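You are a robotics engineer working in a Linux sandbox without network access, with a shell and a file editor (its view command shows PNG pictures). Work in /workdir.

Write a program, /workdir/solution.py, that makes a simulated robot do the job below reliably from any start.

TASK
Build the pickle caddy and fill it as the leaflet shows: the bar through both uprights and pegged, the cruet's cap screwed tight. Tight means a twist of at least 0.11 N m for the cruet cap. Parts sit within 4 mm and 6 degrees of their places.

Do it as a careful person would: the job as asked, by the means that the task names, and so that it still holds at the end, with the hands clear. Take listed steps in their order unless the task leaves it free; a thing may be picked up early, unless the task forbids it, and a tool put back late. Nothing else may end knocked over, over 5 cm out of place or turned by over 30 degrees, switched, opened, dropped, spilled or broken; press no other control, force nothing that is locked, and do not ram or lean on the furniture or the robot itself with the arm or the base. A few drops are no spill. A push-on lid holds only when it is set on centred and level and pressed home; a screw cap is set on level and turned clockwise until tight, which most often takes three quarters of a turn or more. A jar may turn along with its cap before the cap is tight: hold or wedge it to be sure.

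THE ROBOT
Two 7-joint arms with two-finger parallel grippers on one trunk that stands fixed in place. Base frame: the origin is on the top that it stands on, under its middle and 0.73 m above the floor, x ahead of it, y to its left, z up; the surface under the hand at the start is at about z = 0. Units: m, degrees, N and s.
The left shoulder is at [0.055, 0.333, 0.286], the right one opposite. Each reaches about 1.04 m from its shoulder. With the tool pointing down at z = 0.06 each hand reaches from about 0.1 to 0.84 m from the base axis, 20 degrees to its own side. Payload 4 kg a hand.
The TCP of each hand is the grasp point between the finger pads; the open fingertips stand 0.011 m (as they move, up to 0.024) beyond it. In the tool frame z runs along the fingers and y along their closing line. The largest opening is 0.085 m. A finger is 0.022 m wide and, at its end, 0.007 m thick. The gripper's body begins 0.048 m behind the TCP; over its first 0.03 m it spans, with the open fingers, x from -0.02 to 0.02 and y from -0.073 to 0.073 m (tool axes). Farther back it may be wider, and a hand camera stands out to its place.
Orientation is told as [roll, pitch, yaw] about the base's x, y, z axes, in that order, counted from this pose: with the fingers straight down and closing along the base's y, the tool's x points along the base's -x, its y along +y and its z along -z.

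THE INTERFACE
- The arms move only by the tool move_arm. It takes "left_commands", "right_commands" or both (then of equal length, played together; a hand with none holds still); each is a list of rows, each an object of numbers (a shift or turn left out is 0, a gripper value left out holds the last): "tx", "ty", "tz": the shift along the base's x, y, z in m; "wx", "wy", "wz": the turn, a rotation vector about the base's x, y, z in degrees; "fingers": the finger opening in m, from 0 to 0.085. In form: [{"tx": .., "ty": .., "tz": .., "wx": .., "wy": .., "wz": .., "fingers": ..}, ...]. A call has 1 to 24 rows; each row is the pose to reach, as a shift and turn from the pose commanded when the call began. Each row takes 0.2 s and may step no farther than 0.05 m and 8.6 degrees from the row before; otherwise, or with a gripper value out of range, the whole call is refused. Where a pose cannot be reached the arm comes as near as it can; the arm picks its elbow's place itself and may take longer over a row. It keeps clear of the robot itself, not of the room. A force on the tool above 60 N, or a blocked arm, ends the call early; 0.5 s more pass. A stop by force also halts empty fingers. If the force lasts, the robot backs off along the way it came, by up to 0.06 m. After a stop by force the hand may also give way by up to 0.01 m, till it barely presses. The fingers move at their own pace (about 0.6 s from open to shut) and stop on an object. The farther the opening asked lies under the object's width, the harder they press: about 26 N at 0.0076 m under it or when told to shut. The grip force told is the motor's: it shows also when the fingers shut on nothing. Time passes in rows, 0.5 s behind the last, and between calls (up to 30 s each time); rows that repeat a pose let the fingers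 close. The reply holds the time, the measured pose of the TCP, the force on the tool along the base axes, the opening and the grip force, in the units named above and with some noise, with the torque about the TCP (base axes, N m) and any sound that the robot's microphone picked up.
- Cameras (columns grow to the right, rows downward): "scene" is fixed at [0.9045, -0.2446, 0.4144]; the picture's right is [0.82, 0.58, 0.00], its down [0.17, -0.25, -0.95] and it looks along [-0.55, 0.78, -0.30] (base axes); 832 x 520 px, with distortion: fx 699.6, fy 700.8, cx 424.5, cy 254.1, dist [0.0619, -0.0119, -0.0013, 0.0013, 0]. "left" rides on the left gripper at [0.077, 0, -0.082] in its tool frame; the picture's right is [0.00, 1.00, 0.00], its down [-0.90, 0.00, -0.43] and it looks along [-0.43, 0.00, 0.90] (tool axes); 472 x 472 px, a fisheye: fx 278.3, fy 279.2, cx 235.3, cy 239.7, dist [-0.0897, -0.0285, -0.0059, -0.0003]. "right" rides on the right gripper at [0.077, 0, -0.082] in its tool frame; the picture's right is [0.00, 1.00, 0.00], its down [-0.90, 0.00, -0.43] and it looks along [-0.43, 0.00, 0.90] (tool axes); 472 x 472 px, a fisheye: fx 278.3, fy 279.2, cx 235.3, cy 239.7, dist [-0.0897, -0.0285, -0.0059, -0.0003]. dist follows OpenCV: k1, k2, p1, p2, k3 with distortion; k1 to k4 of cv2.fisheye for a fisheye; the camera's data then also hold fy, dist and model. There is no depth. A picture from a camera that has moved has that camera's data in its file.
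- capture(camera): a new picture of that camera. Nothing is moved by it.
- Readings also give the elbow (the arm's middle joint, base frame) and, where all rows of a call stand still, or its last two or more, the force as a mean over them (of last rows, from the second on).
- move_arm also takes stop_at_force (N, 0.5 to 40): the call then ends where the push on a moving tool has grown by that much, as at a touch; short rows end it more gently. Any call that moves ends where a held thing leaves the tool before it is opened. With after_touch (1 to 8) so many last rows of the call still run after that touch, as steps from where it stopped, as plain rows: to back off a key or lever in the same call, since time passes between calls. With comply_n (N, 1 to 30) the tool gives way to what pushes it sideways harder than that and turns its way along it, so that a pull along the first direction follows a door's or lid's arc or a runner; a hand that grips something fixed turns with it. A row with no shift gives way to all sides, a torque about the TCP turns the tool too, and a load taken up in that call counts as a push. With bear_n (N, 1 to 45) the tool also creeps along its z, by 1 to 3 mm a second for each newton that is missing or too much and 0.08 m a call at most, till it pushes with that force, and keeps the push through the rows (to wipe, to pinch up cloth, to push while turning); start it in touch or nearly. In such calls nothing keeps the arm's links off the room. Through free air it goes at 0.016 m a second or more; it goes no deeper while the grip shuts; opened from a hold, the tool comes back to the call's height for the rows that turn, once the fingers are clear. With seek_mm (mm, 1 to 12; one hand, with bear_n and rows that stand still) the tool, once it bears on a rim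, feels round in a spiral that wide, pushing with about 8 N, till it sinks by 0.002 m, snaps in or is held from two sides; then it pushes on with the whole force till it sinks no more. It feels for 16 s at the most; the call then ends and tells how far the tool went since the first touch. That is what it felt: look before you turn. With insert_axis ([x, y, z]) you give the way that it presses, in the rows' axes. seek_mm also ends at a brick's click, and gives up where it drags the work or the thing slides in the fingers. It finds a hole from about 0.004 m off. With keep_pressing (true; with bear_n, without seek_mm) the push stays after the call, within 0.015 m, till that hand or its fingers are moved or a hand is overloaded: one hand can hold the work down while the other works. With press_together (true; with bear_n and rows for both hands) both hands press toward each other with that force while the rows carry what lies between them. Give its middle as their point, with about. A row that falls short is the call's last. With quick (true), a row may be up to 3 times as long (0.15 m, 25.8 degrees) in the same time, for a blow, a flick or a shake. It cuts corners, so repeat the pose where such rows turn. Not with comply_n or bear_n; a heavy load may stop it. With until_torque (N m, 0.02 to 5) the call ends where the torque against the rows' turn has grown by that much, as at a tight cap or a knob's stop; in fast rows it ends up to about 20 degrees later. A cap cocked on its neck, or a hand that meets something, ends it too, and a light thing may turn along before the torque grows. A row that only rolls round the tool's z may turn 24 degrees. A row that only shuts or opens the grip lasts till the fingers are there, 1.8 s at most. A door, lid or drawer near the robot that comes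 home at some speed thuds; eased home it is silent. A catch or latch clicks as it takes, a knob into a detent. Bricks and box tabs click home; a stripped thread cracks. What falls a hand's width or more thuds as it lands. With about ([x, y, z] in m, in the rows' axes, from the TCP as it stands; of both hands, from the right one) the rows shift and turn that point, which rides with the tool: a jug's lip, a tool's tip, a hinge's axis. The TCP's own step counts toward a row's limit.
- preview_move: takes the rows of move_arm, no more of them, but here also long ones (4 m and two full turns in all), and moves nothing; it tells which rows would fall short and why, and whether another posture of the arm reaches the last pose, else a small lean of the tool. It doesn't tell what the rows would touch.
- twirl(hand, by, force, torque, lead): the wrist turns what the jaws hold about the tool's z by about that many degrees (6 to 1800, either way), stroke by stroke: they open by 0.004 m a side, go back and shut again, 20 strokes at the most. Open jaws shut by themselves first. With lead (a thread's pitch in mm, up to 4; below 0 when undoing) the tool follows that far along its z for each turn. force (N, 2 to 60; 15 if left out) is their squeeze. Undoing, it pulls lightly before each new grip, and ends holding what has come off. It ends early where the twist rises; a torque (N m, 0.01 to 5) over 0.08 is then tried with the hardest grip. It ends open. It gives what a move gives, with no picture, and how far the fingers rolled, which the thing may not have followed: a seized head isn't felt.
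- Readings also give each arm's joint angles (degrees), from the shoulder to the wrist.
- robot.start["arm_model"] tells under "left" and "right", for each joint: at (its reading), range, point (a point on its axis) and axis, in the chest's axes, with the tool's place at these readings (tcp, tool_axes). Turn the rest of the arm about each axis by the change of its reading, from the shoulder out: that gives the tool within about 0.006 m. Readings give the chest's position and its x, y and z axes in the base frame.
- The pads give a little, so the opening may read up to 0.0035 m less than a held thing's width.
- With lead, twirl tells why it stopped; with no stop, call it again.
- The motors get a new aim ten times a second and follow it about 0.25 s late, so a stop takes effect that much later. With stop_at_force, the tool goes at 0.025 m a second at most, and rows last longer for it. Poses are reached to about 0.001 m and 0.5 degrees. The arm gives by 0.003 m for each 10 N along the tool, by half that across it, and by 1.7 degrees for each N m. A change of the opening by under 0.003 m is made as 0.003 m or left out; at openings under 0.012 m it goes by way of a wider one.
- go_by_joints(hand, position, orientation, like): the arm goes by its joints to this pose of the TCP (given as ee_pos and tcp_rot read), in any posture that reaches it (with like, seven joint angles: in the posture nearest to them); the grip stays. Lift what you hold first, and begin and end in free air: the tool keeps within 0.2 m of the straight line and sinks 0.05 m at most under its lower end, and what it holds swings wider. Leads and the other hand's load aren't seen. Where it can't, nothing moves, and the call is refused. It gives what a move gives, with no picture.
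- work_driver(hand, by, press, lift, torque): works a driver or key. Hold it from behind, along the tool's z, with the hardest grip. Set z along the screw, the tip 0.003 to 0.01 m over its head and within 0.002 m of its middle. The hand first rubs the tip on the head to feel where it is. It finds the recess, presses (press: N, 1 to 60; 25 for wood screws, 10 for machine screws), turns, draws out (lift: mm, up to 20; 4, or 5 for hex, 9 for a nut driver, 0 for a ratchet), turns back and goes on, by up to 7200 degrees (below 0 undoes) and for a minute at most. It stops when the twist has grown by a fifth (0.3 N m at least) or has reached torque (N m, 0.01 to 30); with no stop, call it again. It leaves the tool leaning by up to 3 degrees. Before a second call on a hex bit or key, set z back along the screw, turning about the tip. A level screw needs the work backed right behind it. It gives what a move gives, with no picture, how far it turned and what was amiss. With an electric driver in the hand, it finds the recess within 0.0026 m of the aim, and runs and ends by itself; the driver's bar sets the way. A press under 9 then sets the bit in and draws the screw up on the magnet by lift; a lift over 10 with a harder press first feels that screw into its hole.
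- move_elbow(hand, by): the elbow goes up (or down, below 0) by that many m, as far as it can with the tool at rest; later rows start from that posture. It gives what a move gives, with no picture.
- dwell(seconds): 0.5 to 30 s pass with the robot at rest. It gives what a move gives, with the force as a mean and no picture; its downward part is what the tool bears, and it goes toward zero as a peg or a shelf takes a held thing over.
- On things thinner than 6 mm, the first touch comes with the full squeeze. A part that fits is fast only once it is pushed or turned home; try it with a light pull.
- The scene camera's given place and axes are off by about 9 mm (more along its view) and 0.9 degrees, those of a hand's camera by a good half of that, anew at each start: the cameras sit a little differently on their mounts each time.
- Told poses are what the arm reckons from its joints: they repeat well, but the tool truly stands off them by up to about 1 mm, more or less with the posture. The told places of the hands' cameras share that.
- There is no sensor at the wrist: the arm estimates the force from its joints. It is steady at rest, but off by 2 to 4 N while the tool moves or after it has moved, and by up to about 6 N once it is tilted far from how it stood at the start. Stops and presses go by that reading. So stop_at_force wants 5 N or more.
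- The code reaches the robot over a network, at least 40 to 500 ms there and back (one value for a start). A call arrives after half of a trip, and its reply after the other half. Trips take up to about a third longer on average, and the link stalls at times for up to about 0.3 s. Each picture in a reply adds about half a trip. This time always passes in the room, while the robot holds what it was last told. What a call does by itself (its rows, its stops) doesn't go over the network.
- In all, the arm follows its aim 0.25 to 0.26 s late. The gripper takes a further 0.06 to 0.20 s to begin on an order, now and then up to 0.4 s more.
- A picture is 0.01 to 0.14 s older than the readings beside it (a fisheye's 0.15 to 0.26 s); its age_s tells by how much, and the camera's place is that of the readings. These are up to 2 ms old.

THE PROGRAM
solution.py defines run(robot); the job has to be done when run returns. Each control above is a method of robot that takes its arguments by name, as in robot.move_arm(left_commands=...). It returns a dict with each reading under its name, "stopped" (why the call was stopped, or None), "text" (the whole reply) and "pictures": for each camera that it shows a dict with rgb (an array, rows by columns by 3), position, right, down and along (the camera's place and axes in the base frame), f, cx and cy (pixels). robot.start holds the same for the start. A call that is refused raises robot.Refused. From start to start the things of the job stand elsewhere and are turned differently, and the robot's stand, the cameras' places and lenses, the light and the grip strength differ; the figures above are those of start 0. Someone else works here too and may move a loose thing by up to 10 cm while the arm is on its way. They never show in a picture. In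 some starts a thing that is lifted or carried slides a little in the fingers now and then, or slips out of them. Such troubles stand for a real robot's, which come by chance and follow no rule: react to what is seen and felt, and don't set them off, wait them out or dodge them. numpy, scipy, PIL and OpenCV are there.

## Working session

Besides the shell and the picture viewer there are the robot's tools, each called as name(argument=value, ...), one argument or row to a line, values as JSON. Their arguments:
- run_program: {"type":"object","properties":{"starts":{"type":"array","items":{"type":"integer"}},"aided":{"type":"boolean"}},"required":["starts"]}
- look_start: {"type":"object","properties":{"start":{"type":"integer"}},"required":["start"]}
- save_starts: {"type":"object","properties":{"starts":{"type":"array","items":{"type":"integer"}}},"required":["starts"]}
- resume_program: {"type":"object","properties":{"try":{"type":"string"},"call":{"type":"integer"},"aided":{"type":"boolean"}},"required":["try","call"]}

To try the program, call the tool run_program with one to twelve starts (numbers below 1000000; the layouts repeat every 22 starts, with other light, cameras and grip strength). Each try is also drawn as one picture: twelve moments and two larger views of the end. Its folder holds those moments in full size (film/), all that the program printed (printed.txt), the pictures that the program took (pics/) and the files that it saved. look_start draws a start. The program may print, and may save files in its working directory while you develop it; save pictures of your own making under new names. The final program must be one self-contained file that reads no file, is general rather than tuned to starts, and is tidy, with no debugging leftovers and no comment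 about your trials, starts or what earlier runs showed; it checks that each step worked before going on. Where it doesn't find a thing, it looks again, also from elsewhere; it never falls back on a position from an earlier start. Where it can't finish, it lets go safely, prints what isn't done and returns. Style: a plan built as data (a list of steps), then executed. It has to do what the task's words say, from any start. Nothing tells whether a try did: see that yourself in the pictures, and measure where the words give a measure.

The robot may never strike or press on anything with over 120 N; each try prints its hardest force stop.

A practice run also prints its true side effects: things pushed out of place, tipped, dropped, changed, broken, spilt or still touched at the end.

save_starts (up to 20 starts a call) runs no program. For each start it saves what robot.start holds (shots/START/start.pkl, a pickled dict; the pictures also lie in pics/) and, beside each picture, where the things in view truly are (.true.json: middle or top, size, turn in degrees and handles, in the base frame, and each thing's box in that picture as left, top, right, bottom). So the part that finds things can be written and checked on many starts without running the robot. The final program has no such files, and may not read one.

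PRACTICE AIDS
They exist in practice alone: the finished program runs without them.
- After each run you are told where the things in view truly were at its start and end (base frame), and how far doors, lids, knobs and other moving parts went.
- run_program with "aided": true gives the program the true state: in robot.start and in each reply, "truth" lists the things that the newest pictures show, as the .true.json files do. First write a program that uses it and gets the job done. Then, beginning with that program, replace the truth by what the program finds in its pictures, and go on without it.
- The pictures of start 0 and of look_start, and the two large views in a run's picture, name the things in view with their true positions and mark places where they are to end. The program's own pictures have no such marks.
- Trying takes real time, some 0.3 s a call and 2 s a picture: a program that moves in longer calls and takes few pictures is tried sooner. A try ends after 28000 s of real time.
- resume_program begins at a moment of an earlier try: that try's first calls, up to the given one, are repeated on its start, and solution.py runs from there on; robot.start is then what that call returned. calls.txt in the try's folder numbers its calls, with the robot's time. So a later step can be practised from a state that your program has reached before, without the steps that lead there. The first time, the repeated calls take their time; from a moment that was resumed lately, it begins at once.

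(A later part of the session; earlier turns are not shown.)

```bash
cd /workdir && wc -l src/*.py dev/trace.py && cat build.sh lg.sh && cat src/10_geometry.py src/20_parts.py
```

```text
  260 src/10_geometry.py
   81 src/20_parts.py
  129 src/30_views.py
  125 src/35_fit.py
  203 src/40_find.py
   92 src/50_arm.py
  194 src/55_plan.py
  381 src/60_work.py
  367 src/70_steps.py
   96 dev/trace.py
 1928 total
#!/bin/bash
# build.sh [extra files...]: src modules, then extras, into solution.py
cd /workdir; cat src/[0-9]*.py "$@" > solution.py
#!/bin/bash
# lg.sh RUN FROMPATTERN NLINES [full]
f=$(ls -d /workdir/runs/$1*/log.txt | head -1)
grep -m1 -A"$3" -e "$2" "$f" | { if [ -z "$4" ]; then grep -v "dwel\|capt"; else cat; fi; } | sed -E 's/ \(-?[0-9]+( -?[0-9]+){6}\)//; s/-0\.0+([ )])/0\1/g; s/([ (])0\.0+([ )])/\10\2/g' | cut -c1-${W:-190}
"""Builds the pickle caddy with the left arm and fills it as its leaflet shows.

The parts are found by fitting their known shapes to pictures of the hand camera. The job is
the list PLAN at the end of this file; each step is planned, carried out and checked in turn.
Lengths are in metres and angles in radians, but for tables that say otherwise.
"""
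import functools
import itertools
from dataclasses import dataclass, field, replace

import cv2
import numpy as np
from scipy.spatial.transform import Rotation

MM = 0.001
DEG = np.pi / 180
X, Y, Z = np.eye(3)


class Trouble(Exception):
    """An attempt at a step did not work out."""


# ---------------------------------------------------------------- geometry

def norm(v):
    return np.sqrt(np.einsum("...i,...i", v, v))


def unit(v):
    v = np.asarray(v, float)
    return v / np.maximum(norm(v)[..., None], 1e-12)


def turn(vector):
    return Rotation.from_rotvec(vector).as_matrix()


def turn_vector(rotation):
    return Rotation.from_matrix(rotation).as_rotvec()


def swing(a, b):
    """The smallest rotation that takes direction a to direction b."""
    axis = np.cross(a, b)
    if norm(axis) < 1e-9:
        axis = np.cross(a, X if abs(a[0]) < 0.9 else Y)
    return turn(unit(axis) * angle_between(a, b))


def angle_between(a, b):
    return np.arctan2(norm(np.cross(a, b)), np.dot(a, b))


def wrap(angle):
    return (angle + np.pi) % (2 * np.pi) - np.pi


def frame(position=(0, 0, 0), rotation=None):
    pose = np.eye(4)
    pose[:3, 3] = position
    if rotation is not None:
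        pose[:3, :3] = rotation
    return pose


def inverse(pose):
    return frame(-pose[:3, 3] @ pose[:3, :3], pose[:3, :3].T)


def carry(pose, points):
    """Points given in the pose's axes, told in the outer axes."""
    return points @ pose[:3, :3].T + pose[:3, 3]


def local(pose, points):
    """Points given in the outer axes, told in the pose's axes."""
    return (points - pose[:3, 3]) @ pose[:3, :3]


def shifted(pose, shift):
    return frame(pose[:3, 3] + shift, pose[:3, :3])


def turned(pose, rotation, about):
    return frame(about + rotation @ (pose[:3, 3] - about), rotation @ pose[:3, :3])


def heading(direction):
    return np.arctan2(direction[1], direction[0])


def level(angle):
    return np.array([np.cos(angle), np.sin(angle), 0.0])


def tilt_of(pose):
    return angle_between(pose[:3, 2], Z)


def spread(low, high, step):
    """Evenly spaced middles of the pieces into which low..high is cut."""
    count = max(1, int(np.ceil((high - low) / step)))
    return low + (np.arange(count) + 0.5) * (high - low) / count


# ---------------------------------------------------------------- solids

class Solid:
    """A shape with a bounding box (low, high), a signed distance, skin points and edges."""
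    low = high = skin = None
    round = False

    @property
    def middle(self):
        return (self.low + self.high) / 2

    @property
    def radius(self):
        return norm(self.high - self.low) / 2

    def cuts(self, starts, directions, near, far, depth=0.15 * MM):
        """Which rays pass through the solid between the distances near and far."""
        slopes = np.where(np.abs(directions) < 1e-9, 1e-9, directions)
        a, b = (self.low + depth - starts) / slopes, (self.high - depth - starts) / slopes
        enter = np.maximum(np.minimum(a, b).max(axis=1), near)
        leave = np.minimum(np.maximum(a, b).min(axis=1), far)
        hit = leave > enter
        if hit.any():
            steps = enter[hit, None] + (leave - enter)[hit, None] * spread(0, 1, 1 / 24)
            points = starts[hit, None] + steps[..., None] * directions[hit, None]
            hit[hit] = self.distance(points).min(axis=1) < -depth
        return hit


class Lathe(Solid):
    """A solid of revolution about z; its profile (radius, height in mm) runs from foot to top."""
    round = True
    CELL, BORDER = 0.25 * MM, 10 * MM

    def __init__(self, profile):
        self.profile = np.array(profile, float) * MM
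        radius, height = self.profile.max(axis=0)
        self.low, self.high = np.array([-radius, -radius, 0]), np.array([radius, radius, height])
        runs = np.diff(self.profile, axis=0)
        self.normals = unit(np.c_[runs[:, 1], -runs[:, 0]])
        self.table = self._distance_table(radius, height)
        rings = [a + t * run for a, run in zip(self.profile, runs)
                 for t in np.r_[0, spread(0, 1, 5 * MM / norm(run))]]
        self.skin = np.vstack([self._ring(r, z, 5 * MM)[0] for r, z in rings])

    def _distance_table(self, radius, height):
        r, z = np.meshgrid(np.arange(0, radius + self.BORDER, self.CELL),
                           np.arange(-self.BORDER, height + self.BORDER, self.CELL), indexing="ij")
        grid = np.stack([r, z], axis=-1)
        nearest, inside = np.full(r.shape, np.inf), np.zeros(r.shape, bool)
        for a, b in zip(self.profile, self.profile[1:]):
            t = np.clip((grid - a) @ (b - a) / ((b - a) @ (b - a)), 0, 1)
            nearest = np.minimum(nearest, norm(grid - a - t[..., None] * (b - a)))
            if a[1] != b[1]:
                crossing = a[0] + (z - a[1]) * (b[0] - a[0]) / (b[1] - a[1])
                inside ^= ((a[1] > z) != (b[1] > z)) & (r < crossing)
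        return np.where(inside, -nearest, nearest)

    @staticmethod
    def _ring(r, z, step):
        angles = spread(0, 2 * np.pi, min(step / max(r, MM), 30 * DEG))
        outward = np.c_[np.cos(angles), np.sin(angles), 0 * angles]
        return r * outward + z * Z, outward

    def distance(self, points):
        r = np.hypot(points[..., 0], points[..., 1]) / self.CELL
        z = (points[..., 2] + self.BORDER) / self.CELL
        i, j = np.minimum(r, self.table.shape[0] - 1), np.clip(z, 0, self.table.shape[1] - 1)
        beyond = np.hypot(r - i, z - j) * self.CELL
        near = self.table[np.rint(i).astype(int), np.rint(j).astype(int)]
        return np.where(beyond > 0, np.maximum(near + 0.7 * beyond, beyond + self.BORDER * 0.9), near)

    def edges(self, eye, step):
        """Points and tangents of the rims and outlines that face the eye."""
        points, tangents = [], []
        for (r, z), before, after in zip(self.profile[1:-1], self.normals, self.normals[1:]):
            if before[0] * after[1] - before[1] * after[0] <= 0:
                continue
            ring, outward = self._ring(r, z, step)
            sight = np.c_[np.sum((eye - ring) * outward, axis=1), eye[2] - ring[:, 2]]
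            first, second = sight @ before > 0, sight @ after > 0
            keep = (first | second) if before @ after < 0.6 else (first != second)
            points.append(ring[keep])
            tangents.append(np.cross(Z, outward[keep]))
        for a, b, (out, up) in zip(self.profile, self.profile[1:], self.normals):
            grazing = (a[0] - up * (eye[2] - a[1]) / max(out, 1e-6)) / max(norm(eye[:2]), 1e-6)
            if out < 0.1 or abs(grazing) >= 1:
                continue
            along = a + spread(0, 1, step / norm(b - a))[:, None] * (b - a)
            for side in (-1, 1):
                outward = level(heading(eye) + side * np.arccos(grazing))
                points.append(along[:, :1] * outward + along[:, 1:] * Z)
                tangents.append(np.tile(unit((b - a)[0] * outward + (b - a)[1] * Z), (len(along), 1)))
        return np.vstack(points), np.vstack(tangents)


def box_distance(points, low, high):
    gap = np.maximum(low - points, points - high)
    return np.sqrt(np.square(np.maximum(gap, 0)).sum(axis=-1)) + np.minimum(gap.max(axis=-1), 0)


class Blocks(Solid):
    """Boxes (x0, x1, y0, y1, z0, z1) less box holes and upright bores (x, y, r, floor), in mm."""

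    def __init__(self, boxes, holes=(), bores=(), outlined=True):
        self.boxes = [np.reshape(b, (3, 2)).T * MM for b in boxes]
        self.holes = [np.reshape(b, (3, 2)).T * MM for b in holes]
        self.bores = np.reshape(bores, (-1, 4)) * MM
        self.low = np.min([b[0] for b in self.boxes], axis=0)
        self.high = np.max([b[1] for b in self.boxes], axis=0)
        if outlined:
            self.lines = self._outer_edges()
            self.skin = self._skin()

    def distance(self, points):
        d = np.min([box_distance(points, *b) for b in self.boxes], axis=0)
        for hole in self.holes:
            d = np.maximum(d, -box_distance(points, *hole))
        for x, y, r, floor in self.bores:
            wall = r - np.hypot(points[..., 0] - x, points[..., 1] - y)
            d = np.maximum(d, np.minimum(wall, points[..., 2] - floor))
        return d

    def _outer_edges(self):
        points, tangents = [], []
        holes = [np.clip(hole, self.low, self.high) for hole in self.holes]
        for box, axis, i, j in itertools.product(self.boxes + holes, range(3), (0, 1), (0, 1)):
            u, v = (axis + 1) % 3, (axis + 2) % 3
            line = np.zeros((len(spread(*box[:, axis], MM)), 3))
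            line[:, axis], line[:, u], line[:, v] = spread(*box[:, axis], MM), box[i, u], box[j, v]
            filled = sum(self.distance(line + 0.2 * MM * (a * np.eye(3)[u] + b * np.eye(3)[v])) < 0
                         for a in (-1, 1) for b in (-1, 1))
            points.append(line[filled == 1])
            tangents.append(np.tile(np.eye(3)[axis], (len(points[-1]), 1)))
        for x, y, r, _ in self.bores:
            ring, outward = Lathe._ring(r, self.high[2], MM)
            points.append(ring + (x, y, 0))
            tangents.append(np.cross(Z, outward))
        return np.vstack(points), np.vstack(tangents)

    def _skin(self):
        step = max(4 * MM, self.radius / 14)
        points = [self.lines[0][::int(step / MM)]]
        for box, axis, side in itertools.product(self.boxes, range(3), (0, 1)):
            ticks = [box[side:side + 1, k] if k == axis else spread(*box[:, k], step) for k in range(3)]
            face = np.array(list(itertools.product(*ticks)))
            points.append(face[np.abs(self.distance(face)) < 1e-6])
        return np.vstack(points)

    def edges(self, eye, step):
        every = max(1, int(round(step / MM)))
        return self.lines[0][every // 2::every], self.lines[1][every // 2::every]


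# ---------------------------------------------------------------- the parts (sizes in mm)

BOARD_TOP = 12 * MM
WELLS = {"cruet": (-36, 36, 23.7, 6), "shaker": (36, 36, 17.7, 6),
         "white crock": (-36, -35, 28.7, 6), "blue crock": (36, -35, 28.7, 6)}
SLOT_X, PEG_X, WINDOW_Z = 88, 100, 126

BASE = Blocks([(-105, 105, -75, 75, 0, 24)],
              [(x - 5.3, x + 5.3, -18.3, 18.3, 6, 30) for x in (-SLOT_X, SLOT_X)], list(WELLS.values()))
UPRIGHT = Blocks([(-5, 5, -28, 28, 18, 146), (-5, 5, -18, 18, 0, 18)],
                 [(-9, 9, -9, 9, WINDOW_Z - 9, WINDOW_Z + 9)])
PEG = Blocks([(-3.5, 3.5, -12, 12, 22, 52), (-3.5, 3.5, -3.5, 3.5, 0, 22)])
BAR = Blocks([(-122, 122, -8, 8, -8, 8), (-125, 125, -6.3, 6.3, -6.3, 6.3)],
             [(x - 4.1, x + 4.1, -4.1, 4.1, -12, 12) for x in (-PEG_X, PEG_X)])
CROCK = Lathe([(0, 0), (28, 0), (28, 52), (24.5, 52), (24.5, 30), (0, 30)])
LID = Lathe([(0, 0), (24.5, 0), (24.5, 6), (28, 7.3), (28, 8.5), (14, 12), (7.8, 12), (7.8, 22), (6.2, 26), (0, 26)])
CRUET = Lathe([(0, 0), (23, 0), (23, 50), (14, 60), (10.6, 60), (10.6, 74), (8, 74), (8, 73), (0, 73)])
CAP = Lathe([(0, 12), (12, 12), (12, 0), (16, 0), (16, 14), (14, 17), (9, 19), (3.5, 20), (2.5, 28), (0, 28)])
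SHAKER = Lathe([(0, 0), (17, 0), (17, 56.5), (17.3, 56.5), (17.3, 59.5), (17, 59.5), (17, 78), (13, 78),
                (13, 80), (0, 80)])
TABLE = Blocks([(-3000, 0, -1500, 1500, -30, 0)], outlined=False)
BOARD = Blocks([(-150, 150, -360, 360, 0, 12)])
LEAFLET = Blocks([(-328, 0, -210, 210, -2, 0)])
LEAFLET_SLOPE = 54 * DEG
LEAFLET_STAND = Blocks([(-328, 0, -210, 210, -190, 0)])
COLUMN = Lathe([(0, 0), (50, 0), (50, 330), (0, 330)])
RACKS = {UPRIGHT: Blocks([(-11, 11, -24, 24, 0, 16)]), PEG: Blocks([(-9, 9, -9, 9, 0, 18)])}


@dataclass(eq=False)
class Thing:
    """Something in the room, with the pose at which it is believed to be."""
    name: str
    solid: Solid
    paint: str = None
    pose: np.ndarray = None

    @property
    def centre(self):
        return carry(self.pose, self.solid.middle)

    def distance(self, points):
        return self.solid.distance(local(self.pose, points))

    def at(self, pose):
        return Thing(self.name, self.solid, self.paint, pose)


PARTS = {"base": (BASE, "wood"), "upright 1": (UPRIGHT, "wood"), "upright 2": (UPRIGHT, "wood"),
         "bar": (BAR, "teak"), "shaker": (SHAKER, "yellow red"), "cruet": (CRUET, "brown"),
         "blue crock": (CROCK, "blue red"), "blue lid": (LID, "blue"),
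         "white crock": (CROCK, "cream white"), "white lid": (LID, "white"),
         "peg 1": (PEG, "red"), "peg 2": (PEG, "red"), "cap": (CAP, "red")}


# ---------------------------------------------------------------- the hand (tool axes, mm)

CAMERA_PLACE = np.array([77, 0, -82]) * MM


def fingertip(opening):
    """How far the fingertips stand beyond the TCP."""
    return np.sqrt((57 * MM) ** 2 - (opening / 2 - 4.9 * MM) ** 2) - 32.3 * MM


def hand_boxes(opening):
    """The hand as boxes: first the two pads and the two fingers, then links, body and cameras."""
    half, tip = opening / 2 / MM, fingertip(opening) / MM
    knuckle_y, knuckle_z = np.interp(half, (0, 25, 42.5), (63, 69, 69)), np.interp(half, (0, 42.5), (-63, -92))
    one_side = [(-11, 11, half, half + 7, tip - 38, tip), (-11, 11, half + 7, half + 13, tip - 38, tip - 5),
                (-15, 15, half + 1, half + 20, tip - 45, tip - 36), (-15, 15, half + 1, half + 33, tip - 54, tip - 42)]
    for t in (0.17, 0.5, 0.83):
        z = tip - 50 + t * (knuckle_z - tip + 50)
        outer = half + 33 + min(1, t + 0.17) * (knuckle_y - half - 33)
        inner = max(0, half + 1 - (t + 0.17) * half * 1.1)
        one_side.append((-19, 19, inner, max(outer, half + 33), z - 9, z + 9))
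    both = [b for x0, x1, y0, y1, z0, z1 in one_side for b in ((x0, x1, y0, y1, z0, z1), (x0, x1, -y1, -y0, z0, z1))]
    return both + [(-17, 17, -30, 30, -100, -48), (-36, 36, -38, 38, -165, -98), (-56, -30, -20, 20, -122, -82),
                   (62, 98, -14, 14, -118, -82), (35, 76, -46, 46, -168, -130), (-44, 44, -44, 44, -330, -165)]
```

```bash
cd /workdir && cat src/50_arm.py src/55_plan.py
```

```text
# ---------------------------------------------------------------- moving an arm

POINTING_DOWN = np.diag([-1.0, 1.0, -1.0])
WIDE_OPEN = 85 * MM


def tool_axes(yaw, lean=(0, 0, 0)):
    return turn(lean) @ turn(yaw * Z) @ POINTING_DOWN


def backed(tool, distance):
    return shifted(tool, -distance * tool[:3, 2])


def gap_between(a, b):
    """The distance and the angle between two poses."""
    return norm(b[:3, 3] - a[:3, 3]), norm(turn_vector(b[:3, :3] @ a[:3, :3].T))


def line(start, end, step=45 * MM, angle=8 * DEG):
    """Poses along the straight way from start (left out) to end."""
    distance, rotation = gap_between(start, end)
    count = max(1, int(np.ceil(max(distance / step, rotation / angle))))
    shift, spin = end[:3, 3] - start[:3, 3], turn_vector(end[:3, :3] @ start[:3, :3].T)
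    return [frame(start[:3, 3] + shift * k / count, turn(spin * k / count) @ start[:3, :3])
            for k in range(1, count + 1)]


def rows_through(poses, step=45 * MM, angle=8 * DEG):
    """Evenly paced poses along a chain of poses, the first left out; they halt at its sharp corners."""
    rows, passed = [poses[0]], []
    for pose in (pose for a, b in zip(poses, poses[1:]) for pose in line(a, b, step / 6, angle / 6)):
        distance, rotation = gap_between(rows[-1], pose)
        chord = unit(pose[:3, 3] - rows[-1][:3, 3])
        cut = max((norm(np.cross(chord, other[:3, 3] - rows[-1][:3, 3])) for other in passed), default=0)
        if distance > step or rotation > angle or cut > 3 * MM:
            rows.append(passed[-1])
            passed = []
        passed.append(pose)
    rows.append(poses[-1])
    paced = []
    for before, row, after in zip(rows, rows[1:], rows[2:]):
        arriving, leaving = row[:3, 3] - before[:3, 3], after[:3, 3] - row[:3, 3]
        sharp = norm(arriving) > 15 * MM and angle_between(arriving, leaving) > 40 * DEG
        paced += [row, row] if sharp else [row]
    return paced + line(rows[-2], rows[-1], 0.4 * step)


class Arm:
    """The readings and the moves of one arm."""

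    def __init__(self, robot, side):
        self.robot, self.side = robot, side
        self.note(robot.start)

    def note(self, reply):
        def read(name):
            return np.array(reply[f"{self.side}_{name}"], float)

        rotation = Rotation.from_euler("xyz", read("tcp_rot"), degrees=True).as_matrix()
        self.pose = frame(read("ee_pos"), rotation @ POINTING_DOWN)
        self.opening, self.force, self.torque = float(read("opening")), read("wrist_force"), read("torque")
        self.stopped = reply["stopped"]

    def _commands(self, poses, opening):
        rows = []
        for pose in poses:
            step = np.r_[pose[:3, 3] - self.pose[:3, 3], turn_vector(pose[:3, :3] @ self.pose[:3, :3].T) / DEG]
            rows.append(dict(zip(("tx", "ty", "tz", "wx", "wy", "wz"), map(float, step))))
            if opening is not None:
                rows[-1]["fingers"] = float(np.clip(opening, 0, WIDE_OPEN))
        return {f"{self.side}_commands": rows}

    def play(self, poses, opening=None, **options):
        """Plays the poses as rows; tells whether all of them ran."""
        while poses:
            rows, poses = poses[:24], poses[24:]
            self.note(self.robot.move_arm(**self._commands(rows, opening), **options))
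            if self.stopped:
                return False
            if poses:
                poses = line(self.pose, poses[0]) + poses[1:]
        return True

    def move(self, pose, step=45 * MM, opening=None, **options):
        return self.play(line(self.pose, pose, step), opening, **options)

    def set_opening(self, opening):
        self.play([self.pose], opening)

    def rest(self, seconds=0.5):
        self.note(self.robot.dwell(seconds=seconds))


# ---------------------------------------------------------------- reach and room of the left hand

SHOULDER = np.array([0.055, 0.333, 0.286])
UPPER_ARM, FOREARM, HAND_LENGTH = 0.421, 0.314, 0.309
SHORTEST_SPAN, LONGEST_SPAN = 0.275, 0.718
APPROACH = 50 * MM


def polar(tool):
    """The wrist's bearing, radius and height about the shoulder, the tool's roll and its lean."""
    wrist = backed(tool, HAND_LENGTH)[:3, 3] - SHOULDER
    lean = swing(-Z, tool[:3, 2])
    yaw = heading(-lean.T @ tool[:3, 0])
    return np.r_[heading(wrist), norm(wrist[:2]), wrist[2], wrap(heading(wrist) - yaw - np.pi),
                 turn(-yaw * Z) @ turn_vector(lean)]


def from_polar(values):
    bearing, radius, height, roll = values[:4]
    rotation = turn((bearing - roll - np.pi) * Z) @ tool_axes(0, values[4:])
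    return backed(frame(SHOULDER + radius * level(bearing) + height * Z, rotation), -HAND_LENGTH)


def strain(tool):
    """How awkward a pose is for the arm; infinite where it is out of reach."""
    wrist = backed(tool, HAND_LENGTH)[:3, 3] - SHOULDER
    span = norm(wrist)
    if not SHORTEST_SPAN < span < LONGEST_SPAN or tool[2, 2] > -np.cos(63 * DEG) or norm(wrist[:2]) < 0.17:
        return np.inf
    droop = np.arccos((span ** 2 + FOREARM ** 2 - UPPER_ARM ** 2) / (2 * span * FOREARM))
    bend = angle_between(turn(droop * unit(np.cross(Z, wrist))) @ wrist, tool[:3, 2])
    roll = polar(tool)[3]
    if bend > 108 * DEG or abs(roll) > 172 * DEG or abs(heading(wrist)) > 125 * DEG:
        return np.inf
    return (roll / (130 * DEG)) ** 4 + ramp(span, 0.66, LONGEST_SPAN) ** 2 + ramp(span, 0.32, SHORTEST_SPAN) ** 2


@functools.cache
def hand_skin(millimetres):
    """Points all over the hand at that opening."""
    points = []
    for box in hand_boxes(millimetres * MM):
        ends = np.reshape(box, (3, 2))
        step = np.interp(ends[2, 1], (-165, -60, -10), (14, 7, 4))
        grid = np.stack(np.meshgrid(*(np.linspace(a, b, int((b - a) / step) + 2) for a, b in ends)), axis=-1)
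        points.append(grid[np.any((grid == ends[:, 0]) | (grid == ends[:, 1]), axis=-1)])
    return np.vstack(points) * MM


def hand_points(tool, opening):
    return carry(tool, hand_skin(round(opening / MM)))


def gaps(points, things, enough=20 * MM):
    """How near the points come to each thing, as far as that is under enough."""
    found = [enough]
    low, high = points.min(axis=0), points.max(axis=0)
    for thing in things:
        if box_distance(thing.centre, low, high) < thing.solid.radius + enough:
            seen = local(thing.pose, points)
            near = seen[np.all((seen > thing.solid.low - enough) & (seen < thing.solid.high + enough), axis=1)]
            found.append(thing.solid.distance(near).min(initial=enough))
    return np.array(found)


def crowding(points, things):
    """How closely things crowd round the points; infinite where one touches."""
    found = gaps(points, things, 12 * MM)
    return np.inf if found.min() < 0.9 * MM else 3 * np.sum((1 - found / (12 * MM)) ** 2)


def route(start, goal, body, things, margin=14 * MM):
    """Poses from start to goal, round the shoulder and just high enough for the body to pass."""
    a, b = polar(start), polar(goal)
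    count = int(max(gap_between(start, goal)[0] / (20 * MM), norm((b - a)[3:]) / (9 * DEG))) + 2
    ways, lifts = np.linspace(a, b, count), []

    def raised(values, lift):
        height = values[2] + lift
        radius = np.clip(values[1], np.sqrt(max(SHORTEST_SPAN ** 2 - height ** 2, 0)), np.sqrt(0.727 ** 2 - height ** 2))
        return from_polar(np.r_[values[0], radius, height, values[3:]])

    for values in ways:
        clear = (lift for lift in np.arange(0, 0.3, 10 * MM)
                 if gaps(carry(raised(values, lift), body), things, margin).min() >= margin)
        lifts.append(next(clear, None))
    if None in lifts:
        raise Trouble("there is no free way for the hand")
    rising = np.minimum(np.maximum.accumulate(lifts), np.maximum.accumulate(lifts[::-1])[::-1])
    lifts = np.max([rising, np.r_[rising[1:], 0], np.r_[0, rising[:-1]]], axis=0)
    return [start] + [raised(values, lift) for values, lift in zip(ways, lifts)] + [goal]


def viewpoints(thing, others, opening, near):
    """Two tool poses from which the camera sees the thing closely and from different sides."""
    point, offers, chosen = thing.centre, [], []
    leans = [np.zeros(3)] + [tilt * DEG * level(way) for tilt in (18, 36) for way in spread(0, 2 * np.pi, 45 * DEG)]
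    for yaw, lean, distance in itertools.product(spread(0, 2 * np.pi, 20 * DEG), leans, (70 * MM, 110 * MM)):
        tool = backed(frame(point, tool_axes(yaw, lean)), distance + min(thing.solid.radius, 70 * MM))
        cost = strain(tool) + (norm(lean) / (20 * DEG)) ** 2 + 10 * distance
        if cost < np.inf:
            offers.append((cost, tool))
    for _ in range(2):
        roll = polar(chosen[-1] if chosen else near)[3]
        for _, tool in sorted(offers, key=lambda offer: offer[0] + 0.4 * abs(polar(offer[1])[3] - roll)):
            eye = carry(tool, CAMERA_PLACE)
            sight = np.linspace(point, eye, 40)[6:]
            apart = all(angle_between(eye - point, carry(other, CAMERA_PLACE) - point) > 27 * DEG for other in chosen)
            if apart and gaps(sight, others).min() > 8 * MM and gaps(hand_points(tool, opening), others).min() > 16 * MM:
                chosen.append(tool)
                break
    return chosen


# ---------------------------------------------------------------- ways to hold the parts

ALL_ROUND, BY_FACES, BY_EDGES = tuple(range(0, 360, 15)), (90, 270), (0, 180)
SLANTS = sorted({side * slant for slant in (0, 10, 20, 32, 45, 57, 72, 90, 105, 120, 135) for side in (1, -1)}, key=abs)


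@dataclass(frozen=True)
class Grip:
    """A point of a part between the pads, how far the tips reach past it, and the part's width there (mm)."""
    point: tuple
    depth: float
    width: float
    spins: tuple = ALL_ROUND
    cost: float = 0.0

    @property
    def opening(self):
        return min(WIDE_OPEN, (self.width + 18) * MM)

    def tool(self, spin, slant):
        """The tool's pose in the part's axes."""
        over = frame(np.multiply(self.point, MM), tool_axes(0, slant * DEG * Y))
        return frame(rotation=turn(spin * DEG * Z)) @ backed(over, fingertip(self.width * MM) - self.depth * MM)


GRIPS = {
    CROCK: [Grip((0, 0, 38), 10, 56)],
    CRUET: [Grip((0, 0, 41), 9, 46)],
    SHAKER: [Grip((0, 0, 66), 12, 34), Grip((0, 0, 62), 6, 34, cost=1)],
    LID: [Grip((0, 0, 20), 6.5, 15.6), Grip((0, 0, 21), 3, 15.6, cost=3), Grip((0, 0, 6), 2, 56, cost=8)],
    CAP: [Grip((0, 0, 8), 5.5, 32), Grip((0, 0, 9), 3, 32, cost=2), Grip((0, 0, 9), 0, 32, cost=5)],
    UPRIGHT: [Grip((0, 0, 125), 20, 56, BY_EDGES), Grip((0, 0, 110), 0, 56, BY_EDGES, 3),
              Grip((0, 0, 110), -6, 56, BY_EDGES, 5), Grip((0, 0, 123), 19, 10, BY_FACES, 6)],
    PEG: [Grip((0, 0, 44), 5.5, 7, BY_FACES), Grip((0, 0, 44), -7, 24, BY_EDGES, 8)],
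    BAR: [Grip((along, 0, 0), 5, 16, (0, 180), abs(along) / 15) for along in (0, 35, -35, 65, -65, 90, -90)],
}


@dataclass
class Hold:
    """How to take a thing to a goal: the grip, and the tool's poses where it takes and where it leaves it."""
    cost: float
    grip: Grip
    take: np.ndarray
    leave: np.ndarray


def easy_poses(thing, grip, slant, others, opening):
    """The least awkward few tool poses for that grip on the thing, each with its cost."""
    tools = [thing.pose @ grip.tool(spin, slant) for spin in grip.spins]
    found = []
    costs = [strain(tool) + strain(backed(tool, APPROACH)) + 12 * (1 + tool[2, 2]) ** 2 for tool in tools]
    for cost, tool in sorted(zip(costs, tools), key=lambda offer: offer[0]):
        if cost == np.inf or (len(found) > 2 and cost > sorted(c for c, _ in found)[2]):
            break
        swept = np.vstack([hand_points(tool, grip.width * MM), hand_points(shifted(tool, 20 * MM * Z), grip.width * MM)]
                          + [hand_points(backed(tool, share * APPROACH), opening) for share in (0, 0.5, 1)])
        cost += crowding(swept, others)
        if cost < np.inf and thing.distance(hand_points(tool, opening)).min() > 2 * MM:
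            found.append((cost, tool))
    return found


def find_hold(thing, goal, others, grips, slants=SLANTS, avoid=()):
    """The best way to take the thing to the goal in one grip, or None; tool poses to avoid cost more."""
    best = None
    for base_cost, grip, slant in sorted(((grip.cost + abs(slant) / 9, grip, slant) for grip in grips
                                          for slant in slants), key=lambda offer: offer[0]):
        if best and base_cost > best.cost:
            break
        takes = easy_poses(thing, grip, slant, others, grip.opening)
        leaves = easy_poses(thing.at(goal), grip, slant, others, (grip.width + 9) * MM) if takes else []
        for (a, take), (b, leave) in itertools.product(takes, leaves):
            tried = sum(gap_between(take, pose)[1] < 25 * DEG and gap_between(take, pose)[0] < 20 * MM for pose in avoid)
            rolling = abs(polar(take)[3] - polar(leave)[3]) * (0.2 + 2 * norm(leave[:2, 2]))
            if best is None or base_cost + a + b + rolling + 4 * tried < best.cost:
                best = Hold(base_cost + a + b + rolling + 4 * tried, grip, take, leave)
    return best
```

```bash
cd /workdir && cat src/60_work.py
```

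```text
# ---------------------------------------------------------------- looking, taking and leaving

WORK_AREA = np.array([[0.03, 0.06], [0.68, 1.24]])
RIGHT_HAND_PARKED = frame((0.40, -0.22, 0.33), tool_axes(0))
SURVEY = [frame((x, y, z), tool_axes(yaw * DEG, lean * DEG * X)) for x, y, z, yaw, lean in (
    (0.30, 0.85, 0.28, -10, 0), (0.33, 0.62, 0.28, -20, 0), (0.33, 0.40, 0.28, -90, 0), (0.34, 0.22, 0.28, -110, 0),
    (0.37, 0.40, 0.28, -180, 0), (0.36, 0.64, 0.28, -180, 0), (0.34, 0.86, 0.28, -180, 0), (0.28, 0.95, 0.26, -260, 15))]
SEARCH_ORDER = ("upright 1", "upright 2", "bar", "shaker", "cruet", "blue lid", "blue crock", "white crock",
                "white lid", "cap", "peg 1", "peg 2")
GLIMPSED, SEEN = 0.2, 0.36
TOUCH = 7


def overlooks(point):
    """Tool poses from which the camera looks down on the point from three sides."""
    turns = [tool_axes(heading(point - SHOULDER) - np.pi + roll * DEG) for roll in (-110, -5, 100)]
    return [frame(point - 0.05 * axes[:, 0] + 0.22 * Z, axes) for axes in turns]


def aligned(thing, target):
    """The target pose, spun as far as the thing's symmetry allows toward how it is turned now."""
    if thing.solid.round:
        return frame(target[:3, 3], swing(thing.pose[:3, 2], target[:3, 2]) @ thing.pose[:3, :3])
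    return min((target @ frame(rotation=turn(spin * Z)) for spin in (0, np.pi)),
               key=lambda pose: gap_between(pose, thing.pose)[1])


class Worker:
    """The left arm with its camera, and what it knows of the room."""

    def __init__(self, robot):
        self.robot, self.arm, self.mount = robot, Arm(robot, "left"), Mount()
        self.things = {"table": Thing("table", TABLE, pose=frame(2 * X)),
                       "column": Thing("column", COLUMN, pose=frame(SHOULDER * (1, 1, 0)))}
        self.seats, self.strays = {}, set()
        self.load = self.grip = self.in_hand = self.taken_from = None
        self.failed_takes = []

    @property
    def base(self):
        return self.things["base"]

    def others(self, thing):
        return [other for other in self.things.values() if other is not thing]

    def note_seat(self, thing):
        """Remembers where the thing sits on the base, so that it moves along with the base."""
        self.seats[thing.name] = inverse(self.base.pose) @ thing.pose

    # ---- moving

    def follow(self):
        """Keeps the load's pose up with the hand, and notices when it has slipped out."""
        if self.load is None:
            return
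        self.load.pose = self.arm.pose @ self.in_hand
        if self.arm.opening < (self.grip.width - 5) * MM:
            name, self.load = self.load.name, None
            raise Trouble(f"the {name} slipped out of the fingers")

    def move(self, goal, step=45 * MM, **options):
        """Goes straight to the goal; tells whether nothing stopped the hand."""
        finished = self.arm.move(goal, step, **options)
        self.follow()
        return finished

    def travel(self, goal, opening=None):
        """Goes to the goal over whatever is in the way."""
        for _ in range(2):
            body = [hand_points(frame(), width) for width in {self.arm.opening, opening or self.arm.opening}]
            if self.load:
                body.append(carry(self.in_hand, self.load.solid.skin))
            self.arm.play(rows_through(route(self.arm.pose, goal, np.vstack(body), self.others(self.load))), opening)
            self.follow()
            distance, angle = gap_between(self.arm.pose, goal)
            if distance < 4 * MM and angle < 3 * DEG:
                return
            if norm(self.arm.force) > 12:
                break
        raise Trouble("the hand did not get to its goal")

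    # ---- looking

    def look(self):
        """Takes a picture, and notes which loose parts it does not show where they were."""
        self.arm.rest()
        self.follow()
        picture = self.robot.capture(camera="left")["pictures"]["left"]
        view = View(picture, self.arm.pose, self.arm.opening, self.mount)
        loose = [thing for thing in self.others(self.load) if thing.name in SEARCH_ORDER and thing.name not in self.seats]
        self.strays.update(thing.name for thing in loose if missing(thing, view, self.others(thing)))
        return view

    def look_from(self, tools):
        views = []
        for tool in tools:
            self.travel(tool)
            views.append(self.look())
        return views

    def look_at(self, thing):
        return self.look_from(viewpoints(thing, self.others(thing), self.arm.opening, self.arm.pose))

    def area(self, around=None, reach=140 * MM):
        """The part of the table that is worth searching, all of it or about a point."""
        area = np.minimum(WORK_AREA, (self.things["table"].pose[0, 3], np.inf))
        return area if around is None else np.clip(around[:2] + [[-reach], [reach]], *area)

    def find(self, thing, views, area, enough, count=3):
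        """Searches the area for the thing and keeps its pose if it fits well enough."""
        results = search(thing, views, self.others(thing), area, count)
        if not results or results[0][0] < enough:
            return False
        thing.pose = results[0][1]
        self.things[thing.name] = thing
        return True

    def survey(self):
        """Looks over the table, learns how the camera sits, and finds the board and the parts."""
        Arm(self.robot, "right").move(RIGHT_HAND_PARKED)
        self.arm.set_opening(WIDE_OPEN)
        views = self.look_from(SURVEY)
        board, base = Thing("board", BOARD, "black"), Thing("base", *PARTS["base"])
        if not all(self.find(thing, views, self.area(), 0.05, 1) for thing in (board, base)):
            raise Trouble("the board and the base are not to be seen")
        close = self.look_from(overlooks(base.centre))
        fit(base, close, at_rest(base), (), (14, 10, 7, 5, 3, 2, 2), self.mount)
        base.pose = match(base, close, [board])[1]
        views += close
        board.pose = match(board, views, [base])[1]
        self.things["table"].pose = frame(table_edge(views, board) * X)
        behind_board = np.array([[board.centre[0] - 0.27, 0.2], [board.centre[0] - 0.155, 1.1]])
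        for _, pose in search(Thing("leaflet", LEAFLET, "white"), views, [], behind_board, 1):
            self.things["leaflet"] = Thing("leaflet", LEAFLET_STAND, pose=pose)
        for name in SEARCH_ORDER:
            thing = Thing(name, *PARTS[name])
            if self.find(thing, views, self.area(), GLIMPSED) and thing.solid in RACKS and tilt_of(thing.pose) < 10 * DEG:
                place = frame((*thing.pose[:2, 3], BOARD_TOP), turn(heading(thing.pose[:3, 0]) * Z))
                self.things[f"rack of {name}"] = Thing("rack", RACKS[thing.solid], pose=place)
        fit(base, views, at_rest(base), self.others(base), (4, 3, 2, 2), self.mount)

    def locate(self, thing, views):
        """Fits the thing in close views: where it was believed to be, or else nearby."""
        others, loose = self.others(thing), thing.at(thing.pose)
        score, pose = match(thing, views, others)
        loose_score = fit(loose, views, Belief(thing.pose, (4, 4, 4), (6, 6, 6)), others)
        differs = abs(loose.centre[2] - thing.at(pose).centre[2]) > 3 * MM or angle_between(loose.pose[:3, 2], pose[:3, 2]) > 4 * DEG
        if differs and loose_score > score + 0.15:
            score, pose = loose_score, loose.pose
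        if score < 0.55:
            score, pose = max([(score, pose)] + search(thing, views, others, self.area(thing.centre), 2),
                              key=lambda result: result[0])
        if score >= GLIMPSED:
            thing.pose = pose
        return score

    def inspect(self, name):
        """Finds a part from close by, if need be after a search of the whole table; gives the views."""
        thing = self.things.get(name) or Thing(name, *PARTS[name])
        for attempt in range(4):
            if thing.pose is None or attempt == 2:
                self.travel(SURVEY[0], WIDE_OPEN)
                if not self.find(thing, self.look_from(SURVEY), self.area(), GLIMPSED, 5):
                    break
            believed, views = thing.centre, self.look_at(thing)
            if views and self.locate(thing, views) >= SEEN and norm(thing.centre - believed) < 40 * MM:
                self.strays.discard(name)
                return views
        raise Trouble(f"the {name} is not to be seen")

    def find_strays(self):
        """Looks for the parts that have left their places, so that the hand keeps clear of them."""
        for name in sorted(self.strays - set(self.seats)):
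            thing = self.things[name]
            views = self.look_at(thing)
            if views:
                self.locate(thing, views)
        self.strays.clear()

    def see_base(self, views):
        """Fits the base anew, and with it all that has been put into it; tells whether it was seen."""
        base, others = self.base, self.others(self.base)

        def trial(shift, yaw):
            thing = base.at(shifted(turned(base.pose, turn(yaw * DEG * Z), base.centre), shift))
            return fit(thing, views, at_rest(thing), others, (7, 4, 2.5, 2)), thing.pose

        score, pose = trial(0, 0)
        if score < 0.55:
            nearby = [trial(8 * MM * level(way), yaw) for way in spread(0, 2 * np.pi, 61 * DEG) for yaw in (-3, 3)]
            score, pose = max([(score, pose)] + nearby, key=lambda result: result[0])
        if score >= 0.45:
            self.move_base(pose)
        return score >= 0.45

    def move_base(self, pose):
        self.base.pose = pose
        for name, seat in self.seats.items():
            if self.things[name] is not self.load:
                self.things[name].pose = pose @ seat

    def find_base(self):
        """Rises and looks down on the base, searching round about if it has gone; gives the views."""
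        base = self.base
        self.move(shifted(self.arm.pose, max(0.24 - self.arm.pose[2, 3], 0) * Z), 25 * MM)
        views = self.look_from(overlooks(base.centre))
        if not self.see_base(views):
            others = [other for other in self.others(base) if other.name not in self.seats]
            for _, pose in search(base, views, others, self.area(base.centre, 250 * MM), 1):
                self.move_base(aligned(base, pose))
            if not self.see_base(views):
                raise Trouble("the base is not to be seen")
        return views

    def look_at_base(self):
        """A view that shows the base: from where the hand is, or else from above."""
        view = self.look()
        return view if self.see_base([view]) else self.find_base()[-1]

    def see_load(self, view):
        """Fits the load in the fingers, where it may have slid or swung a little."""
        load, tool, others = self.load, view.tool, self.others(self.load)
        pinch = carry(load.pose, np.multiply(self.grip.point, MM))

        def trial(slide, swung, leeway):
            pose = shifted(turned(load.pose, turn(swung * DEG * tool[:3, 1]), pinch), -slide * MM * Z)
            thing, belief = load.at(pose), Belief(pose, (3, 1, leeway), (0.03, leeway, 0.1), tool[:3, :3])
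            return fit(thing, [view], belief, others, (5, 3, 2, 2)), thing.pose

        score, pose = trial(0, 0, 0.03)
        slid = [trial(0, 0, 3)]
        if score < 0.6:
            slid += [trial(slide, swung, 3) for slide in (0, 4, 8) for swung in (-10, -3, 3, 10)]
        best_score, best_pose = max(slid, key=lambda result: result[0])
        load.pose = best_pose if best_score > score + 0.08 else pose
        self.in_hand = inverse(tool) @ load.pose

    # ---- taking and leaving

    def take(self, thing, hold, views):
        """Grips the thing as the hold says, after a last look from just above it."""
        on_thing, others, seen = inverse(thing.pose) @ hold.take, self.others(thing), thing.at(thing.pose)
        self.failed_takes.append(hold.take)
        self.travel(backed(hold.take, APPROACH), hold.grip.opening)
        view = self.look()
        if fit(seen, [view], at_rest(thing), others) < 0.25 or norm(seen.centre - thing.centre) > 3 * MM:
            self.failed_takes.pop()
            raise Trouble(f"the {thing.name} is no longer where it was")
        fit(thing, views + [view], at_rest(thing), others, (3, 2, 2))
        goal = thing.pose @ on_thing
        self.move(backed(goal, 0.8 * APPROACH))
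        if not self.move(goal, 5 * MM, stop_at_force=TOUCH + 1) and gap_between(self.arm.pose, goal)[0] > 3 * MM:
            raise Trouble(f"the hand met something on its way to the {thing.name}")
        self.close_on(thing, hold.grip)
        self.failed_takes.pop()

    def close_on(self, thing, grip):
        self.arm.set_opening((grip.width - 8) * MM)
        if not -4.5 < self.arm.opening / MM - grip.width < 2.5:
            self.arm.set_opening(grip.opening)
            raise Trouble(f"the fingers did not close on the {thing.name} as they should")
        self.load, self.grip, self.taken_from = thing, grip, thing.pose
        self.in_hand = inverse(self.arm.pose) @ thing.pose
        self.seats.pop(thing.name, None)

    def pick_up(self, thing, hold, views):
        """Takes the thing and draws it gently up and out of what it stands in."""
        self.take(thing, hold, views)
        self.move(shifted(self.arm.pose, 24 * MM * Z), 6 * MM)

    def tool_for(self, target):
        """The tool's pose that has the load at the target."""
        return aligned(self.load, target) @ inverse(self.in_hand)

    def let_go(self, retreat=APPROACH):
        self.load = None
        self.arm.set_opening((self.grip.width + 9) * MM)
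        goal = backed(self.arm.pose, retreat)
        if retreat and not self.move(goal, 15 * MM):
            self.move(goal, 15 * MM)

    def free_spots(self, thing):
        """Spots on the board with room to set the thing down, the handiest first."""
        board, offers = self.things["board"], []
        others = [other for other in self.others(thing) if other.solid not in (BOARD, TABLE)]
        for x, y in itertools.product(spread(-0.12, 0.11, 20 * MM), spread(-0.33, 0.33, 20 * MM)):
            spot = carry(board.pose, np.array([x, y, BOARD_TOP]))
            room = gaps(spot + np.outer((15, 50, 100), Z) * MM, others, 0.1).min() - min(thing.solid.high[:2].max(), 40 * MM)
            cost = strain(frame(spot + 50 * MM * Z, tool_axes(heading(spot - SHOULDER) - np.pi)))
            if room > 15 * MM and cost < np.inf:
                offers.append((2 * cost - 30 * min(room, 60 * MM) + 2 * norm(spot - thing.centre), spot))
        spots = []
        for _, spot in sorted(offers, key=lambda offer: offer[0]):
            if len(spots) < 5 and all(norm(spot - other) > 70 * MM for other in spots):
                spots.append(spot)
        return spots

    def better_rests(self, thing):
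        """Poses on the board from which the thing is easier to take, the best kind first."""
        solid, spots = thing.solid, self.free_spots(thing)
        if solid.round:
            leaning = [turn(25 * DEG * level(way)) for way in spread(0, 2 * np.pi, 90 * DEG)]
            lying = [swing(Z, level(way * DEG)) for way in (-135, -90, 180, -45, 135, 0)]
            kinds = [[np.eye(3)], leaning, lying] if solid in (LID, CAP) else [[np.eye(3)], lying]
        else:
            kinds = [[turn(yaw * Z) @ thing.pose[:3, :3] for yaw in np.radians([90, -90, 180, 0, 45, -45])]]
        board = self.things["board"]
        others = [other for other in self.others(thing) if other.solid not in (BOARD, TABLE)]
        for rotations, spot in itertools.product(kinds, spots):
            for pose in settled(solid, np.array(rotations), spot, [board]):
                if gaps(carry(pose, solid.skin), others).min() > 12 * MM:
                    yield pose

    def put_down(self, goal):
        """Lowers the load from just above the goal till it touches, and leaves it there."""
        self.see_load(self.look())
        self.move(shifted(self.tool_for(goal), 20 * MM * Z), 10 * MM)
        self.move(shifted(self.tool_for(goal), -6 * MM * Z), 2 * MM, stop_at_force=TOUCH)
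        self.let_go()

    def set_right(self, thing, views, suits=None):
        """Takes a thing that lies awkwardly and sets it down where it is easier to take (and suits, if told)."""
        for goal in filter(suits or (lambda pose: True), self.better_rests(thing)):
            hold = find_hold(thing, goal, self.others(thing), GRIPS[thing.solid], avoid=self.failed_takes)
            if hold:
                self.pick_up(thing, hold, views)
                self.travel(shifted(hold.leave, 25 * MM * Z))
                self.put_down(goal)
                return
        raise Trouble(f"the {thing.name} cannot be reached")

    def fetch(self, name, goal, above):
        """Brings the part to that height above the goal."""
        for _ in range(4):
            views = self.inspect(name)
            thing, hold = self.things[name], None
            grips, others = GRIPS[thing.solid], self.others(thing)
            if not thing.solid.round:
                hold = find_hold(thing, goal, others, grips, avoid=self.failed_takes)
            elif tilt_of(thing.pose) < 2 * DEG:
                hold = find_hold(thing, goal, others, grips[:1], SLANTS[:1 if thing.solid is CAP else 5], self.failed_takes)
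            if hold:
                self.pick_up(thing, hold, views)
                self.travel(shifted(hold.leave, above * Z))
                return
            self.set_right(thing, views)
        raise Trouble(f"the {name} could not be set right")

    def press(self, force, poses):
        """Plays the poses while the tool bears down with that force."""
        self.arm.play(poses, bear_n=force, insert_axis=[0.0, 0.0, -1.0])
        self.follow()

    def ease_off(self):
        """Takes the push off the tool."""
        for _ in range(3):
            if self.arm.force[2] > 3.5:
                self.move(shifted(self.arm.pose, 0.3 * MM * self.arm.force[2] * Z))

    def recover(self):
        """Puts back whatever the hand still holds, and lifts the hand clear."""
        if not self.load:
            self.move(backed(self.arm.pose, 30 * MM), 15 * MM)
        elif self.load.name in self.seats:
            self.let_go()
        else:
            self.move(shifted(self.arm.pose, 25 * MM * Z), 8 * MM)
            self.travel(shifted(self.taken_from @ inverse(self.in_hand), 25 * MM * Z))
            self.put_down(self.taken_from)

    def withdraw(self):
        """Leaves the hand empty and clear of the work."""
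        try:
            self.recover()
        except Trouble:
            if self.load:
                self.move(shifted(self.arm.pose, -self.load.centre[2] * Z), 3 * MM, stop_at_force=TOUCH)
                self.let_go()
        self.move(shifted(self.arm.pose, max(0.28 - self.arm.pose[2, 3], 0) * Z), 25 * MM)
```

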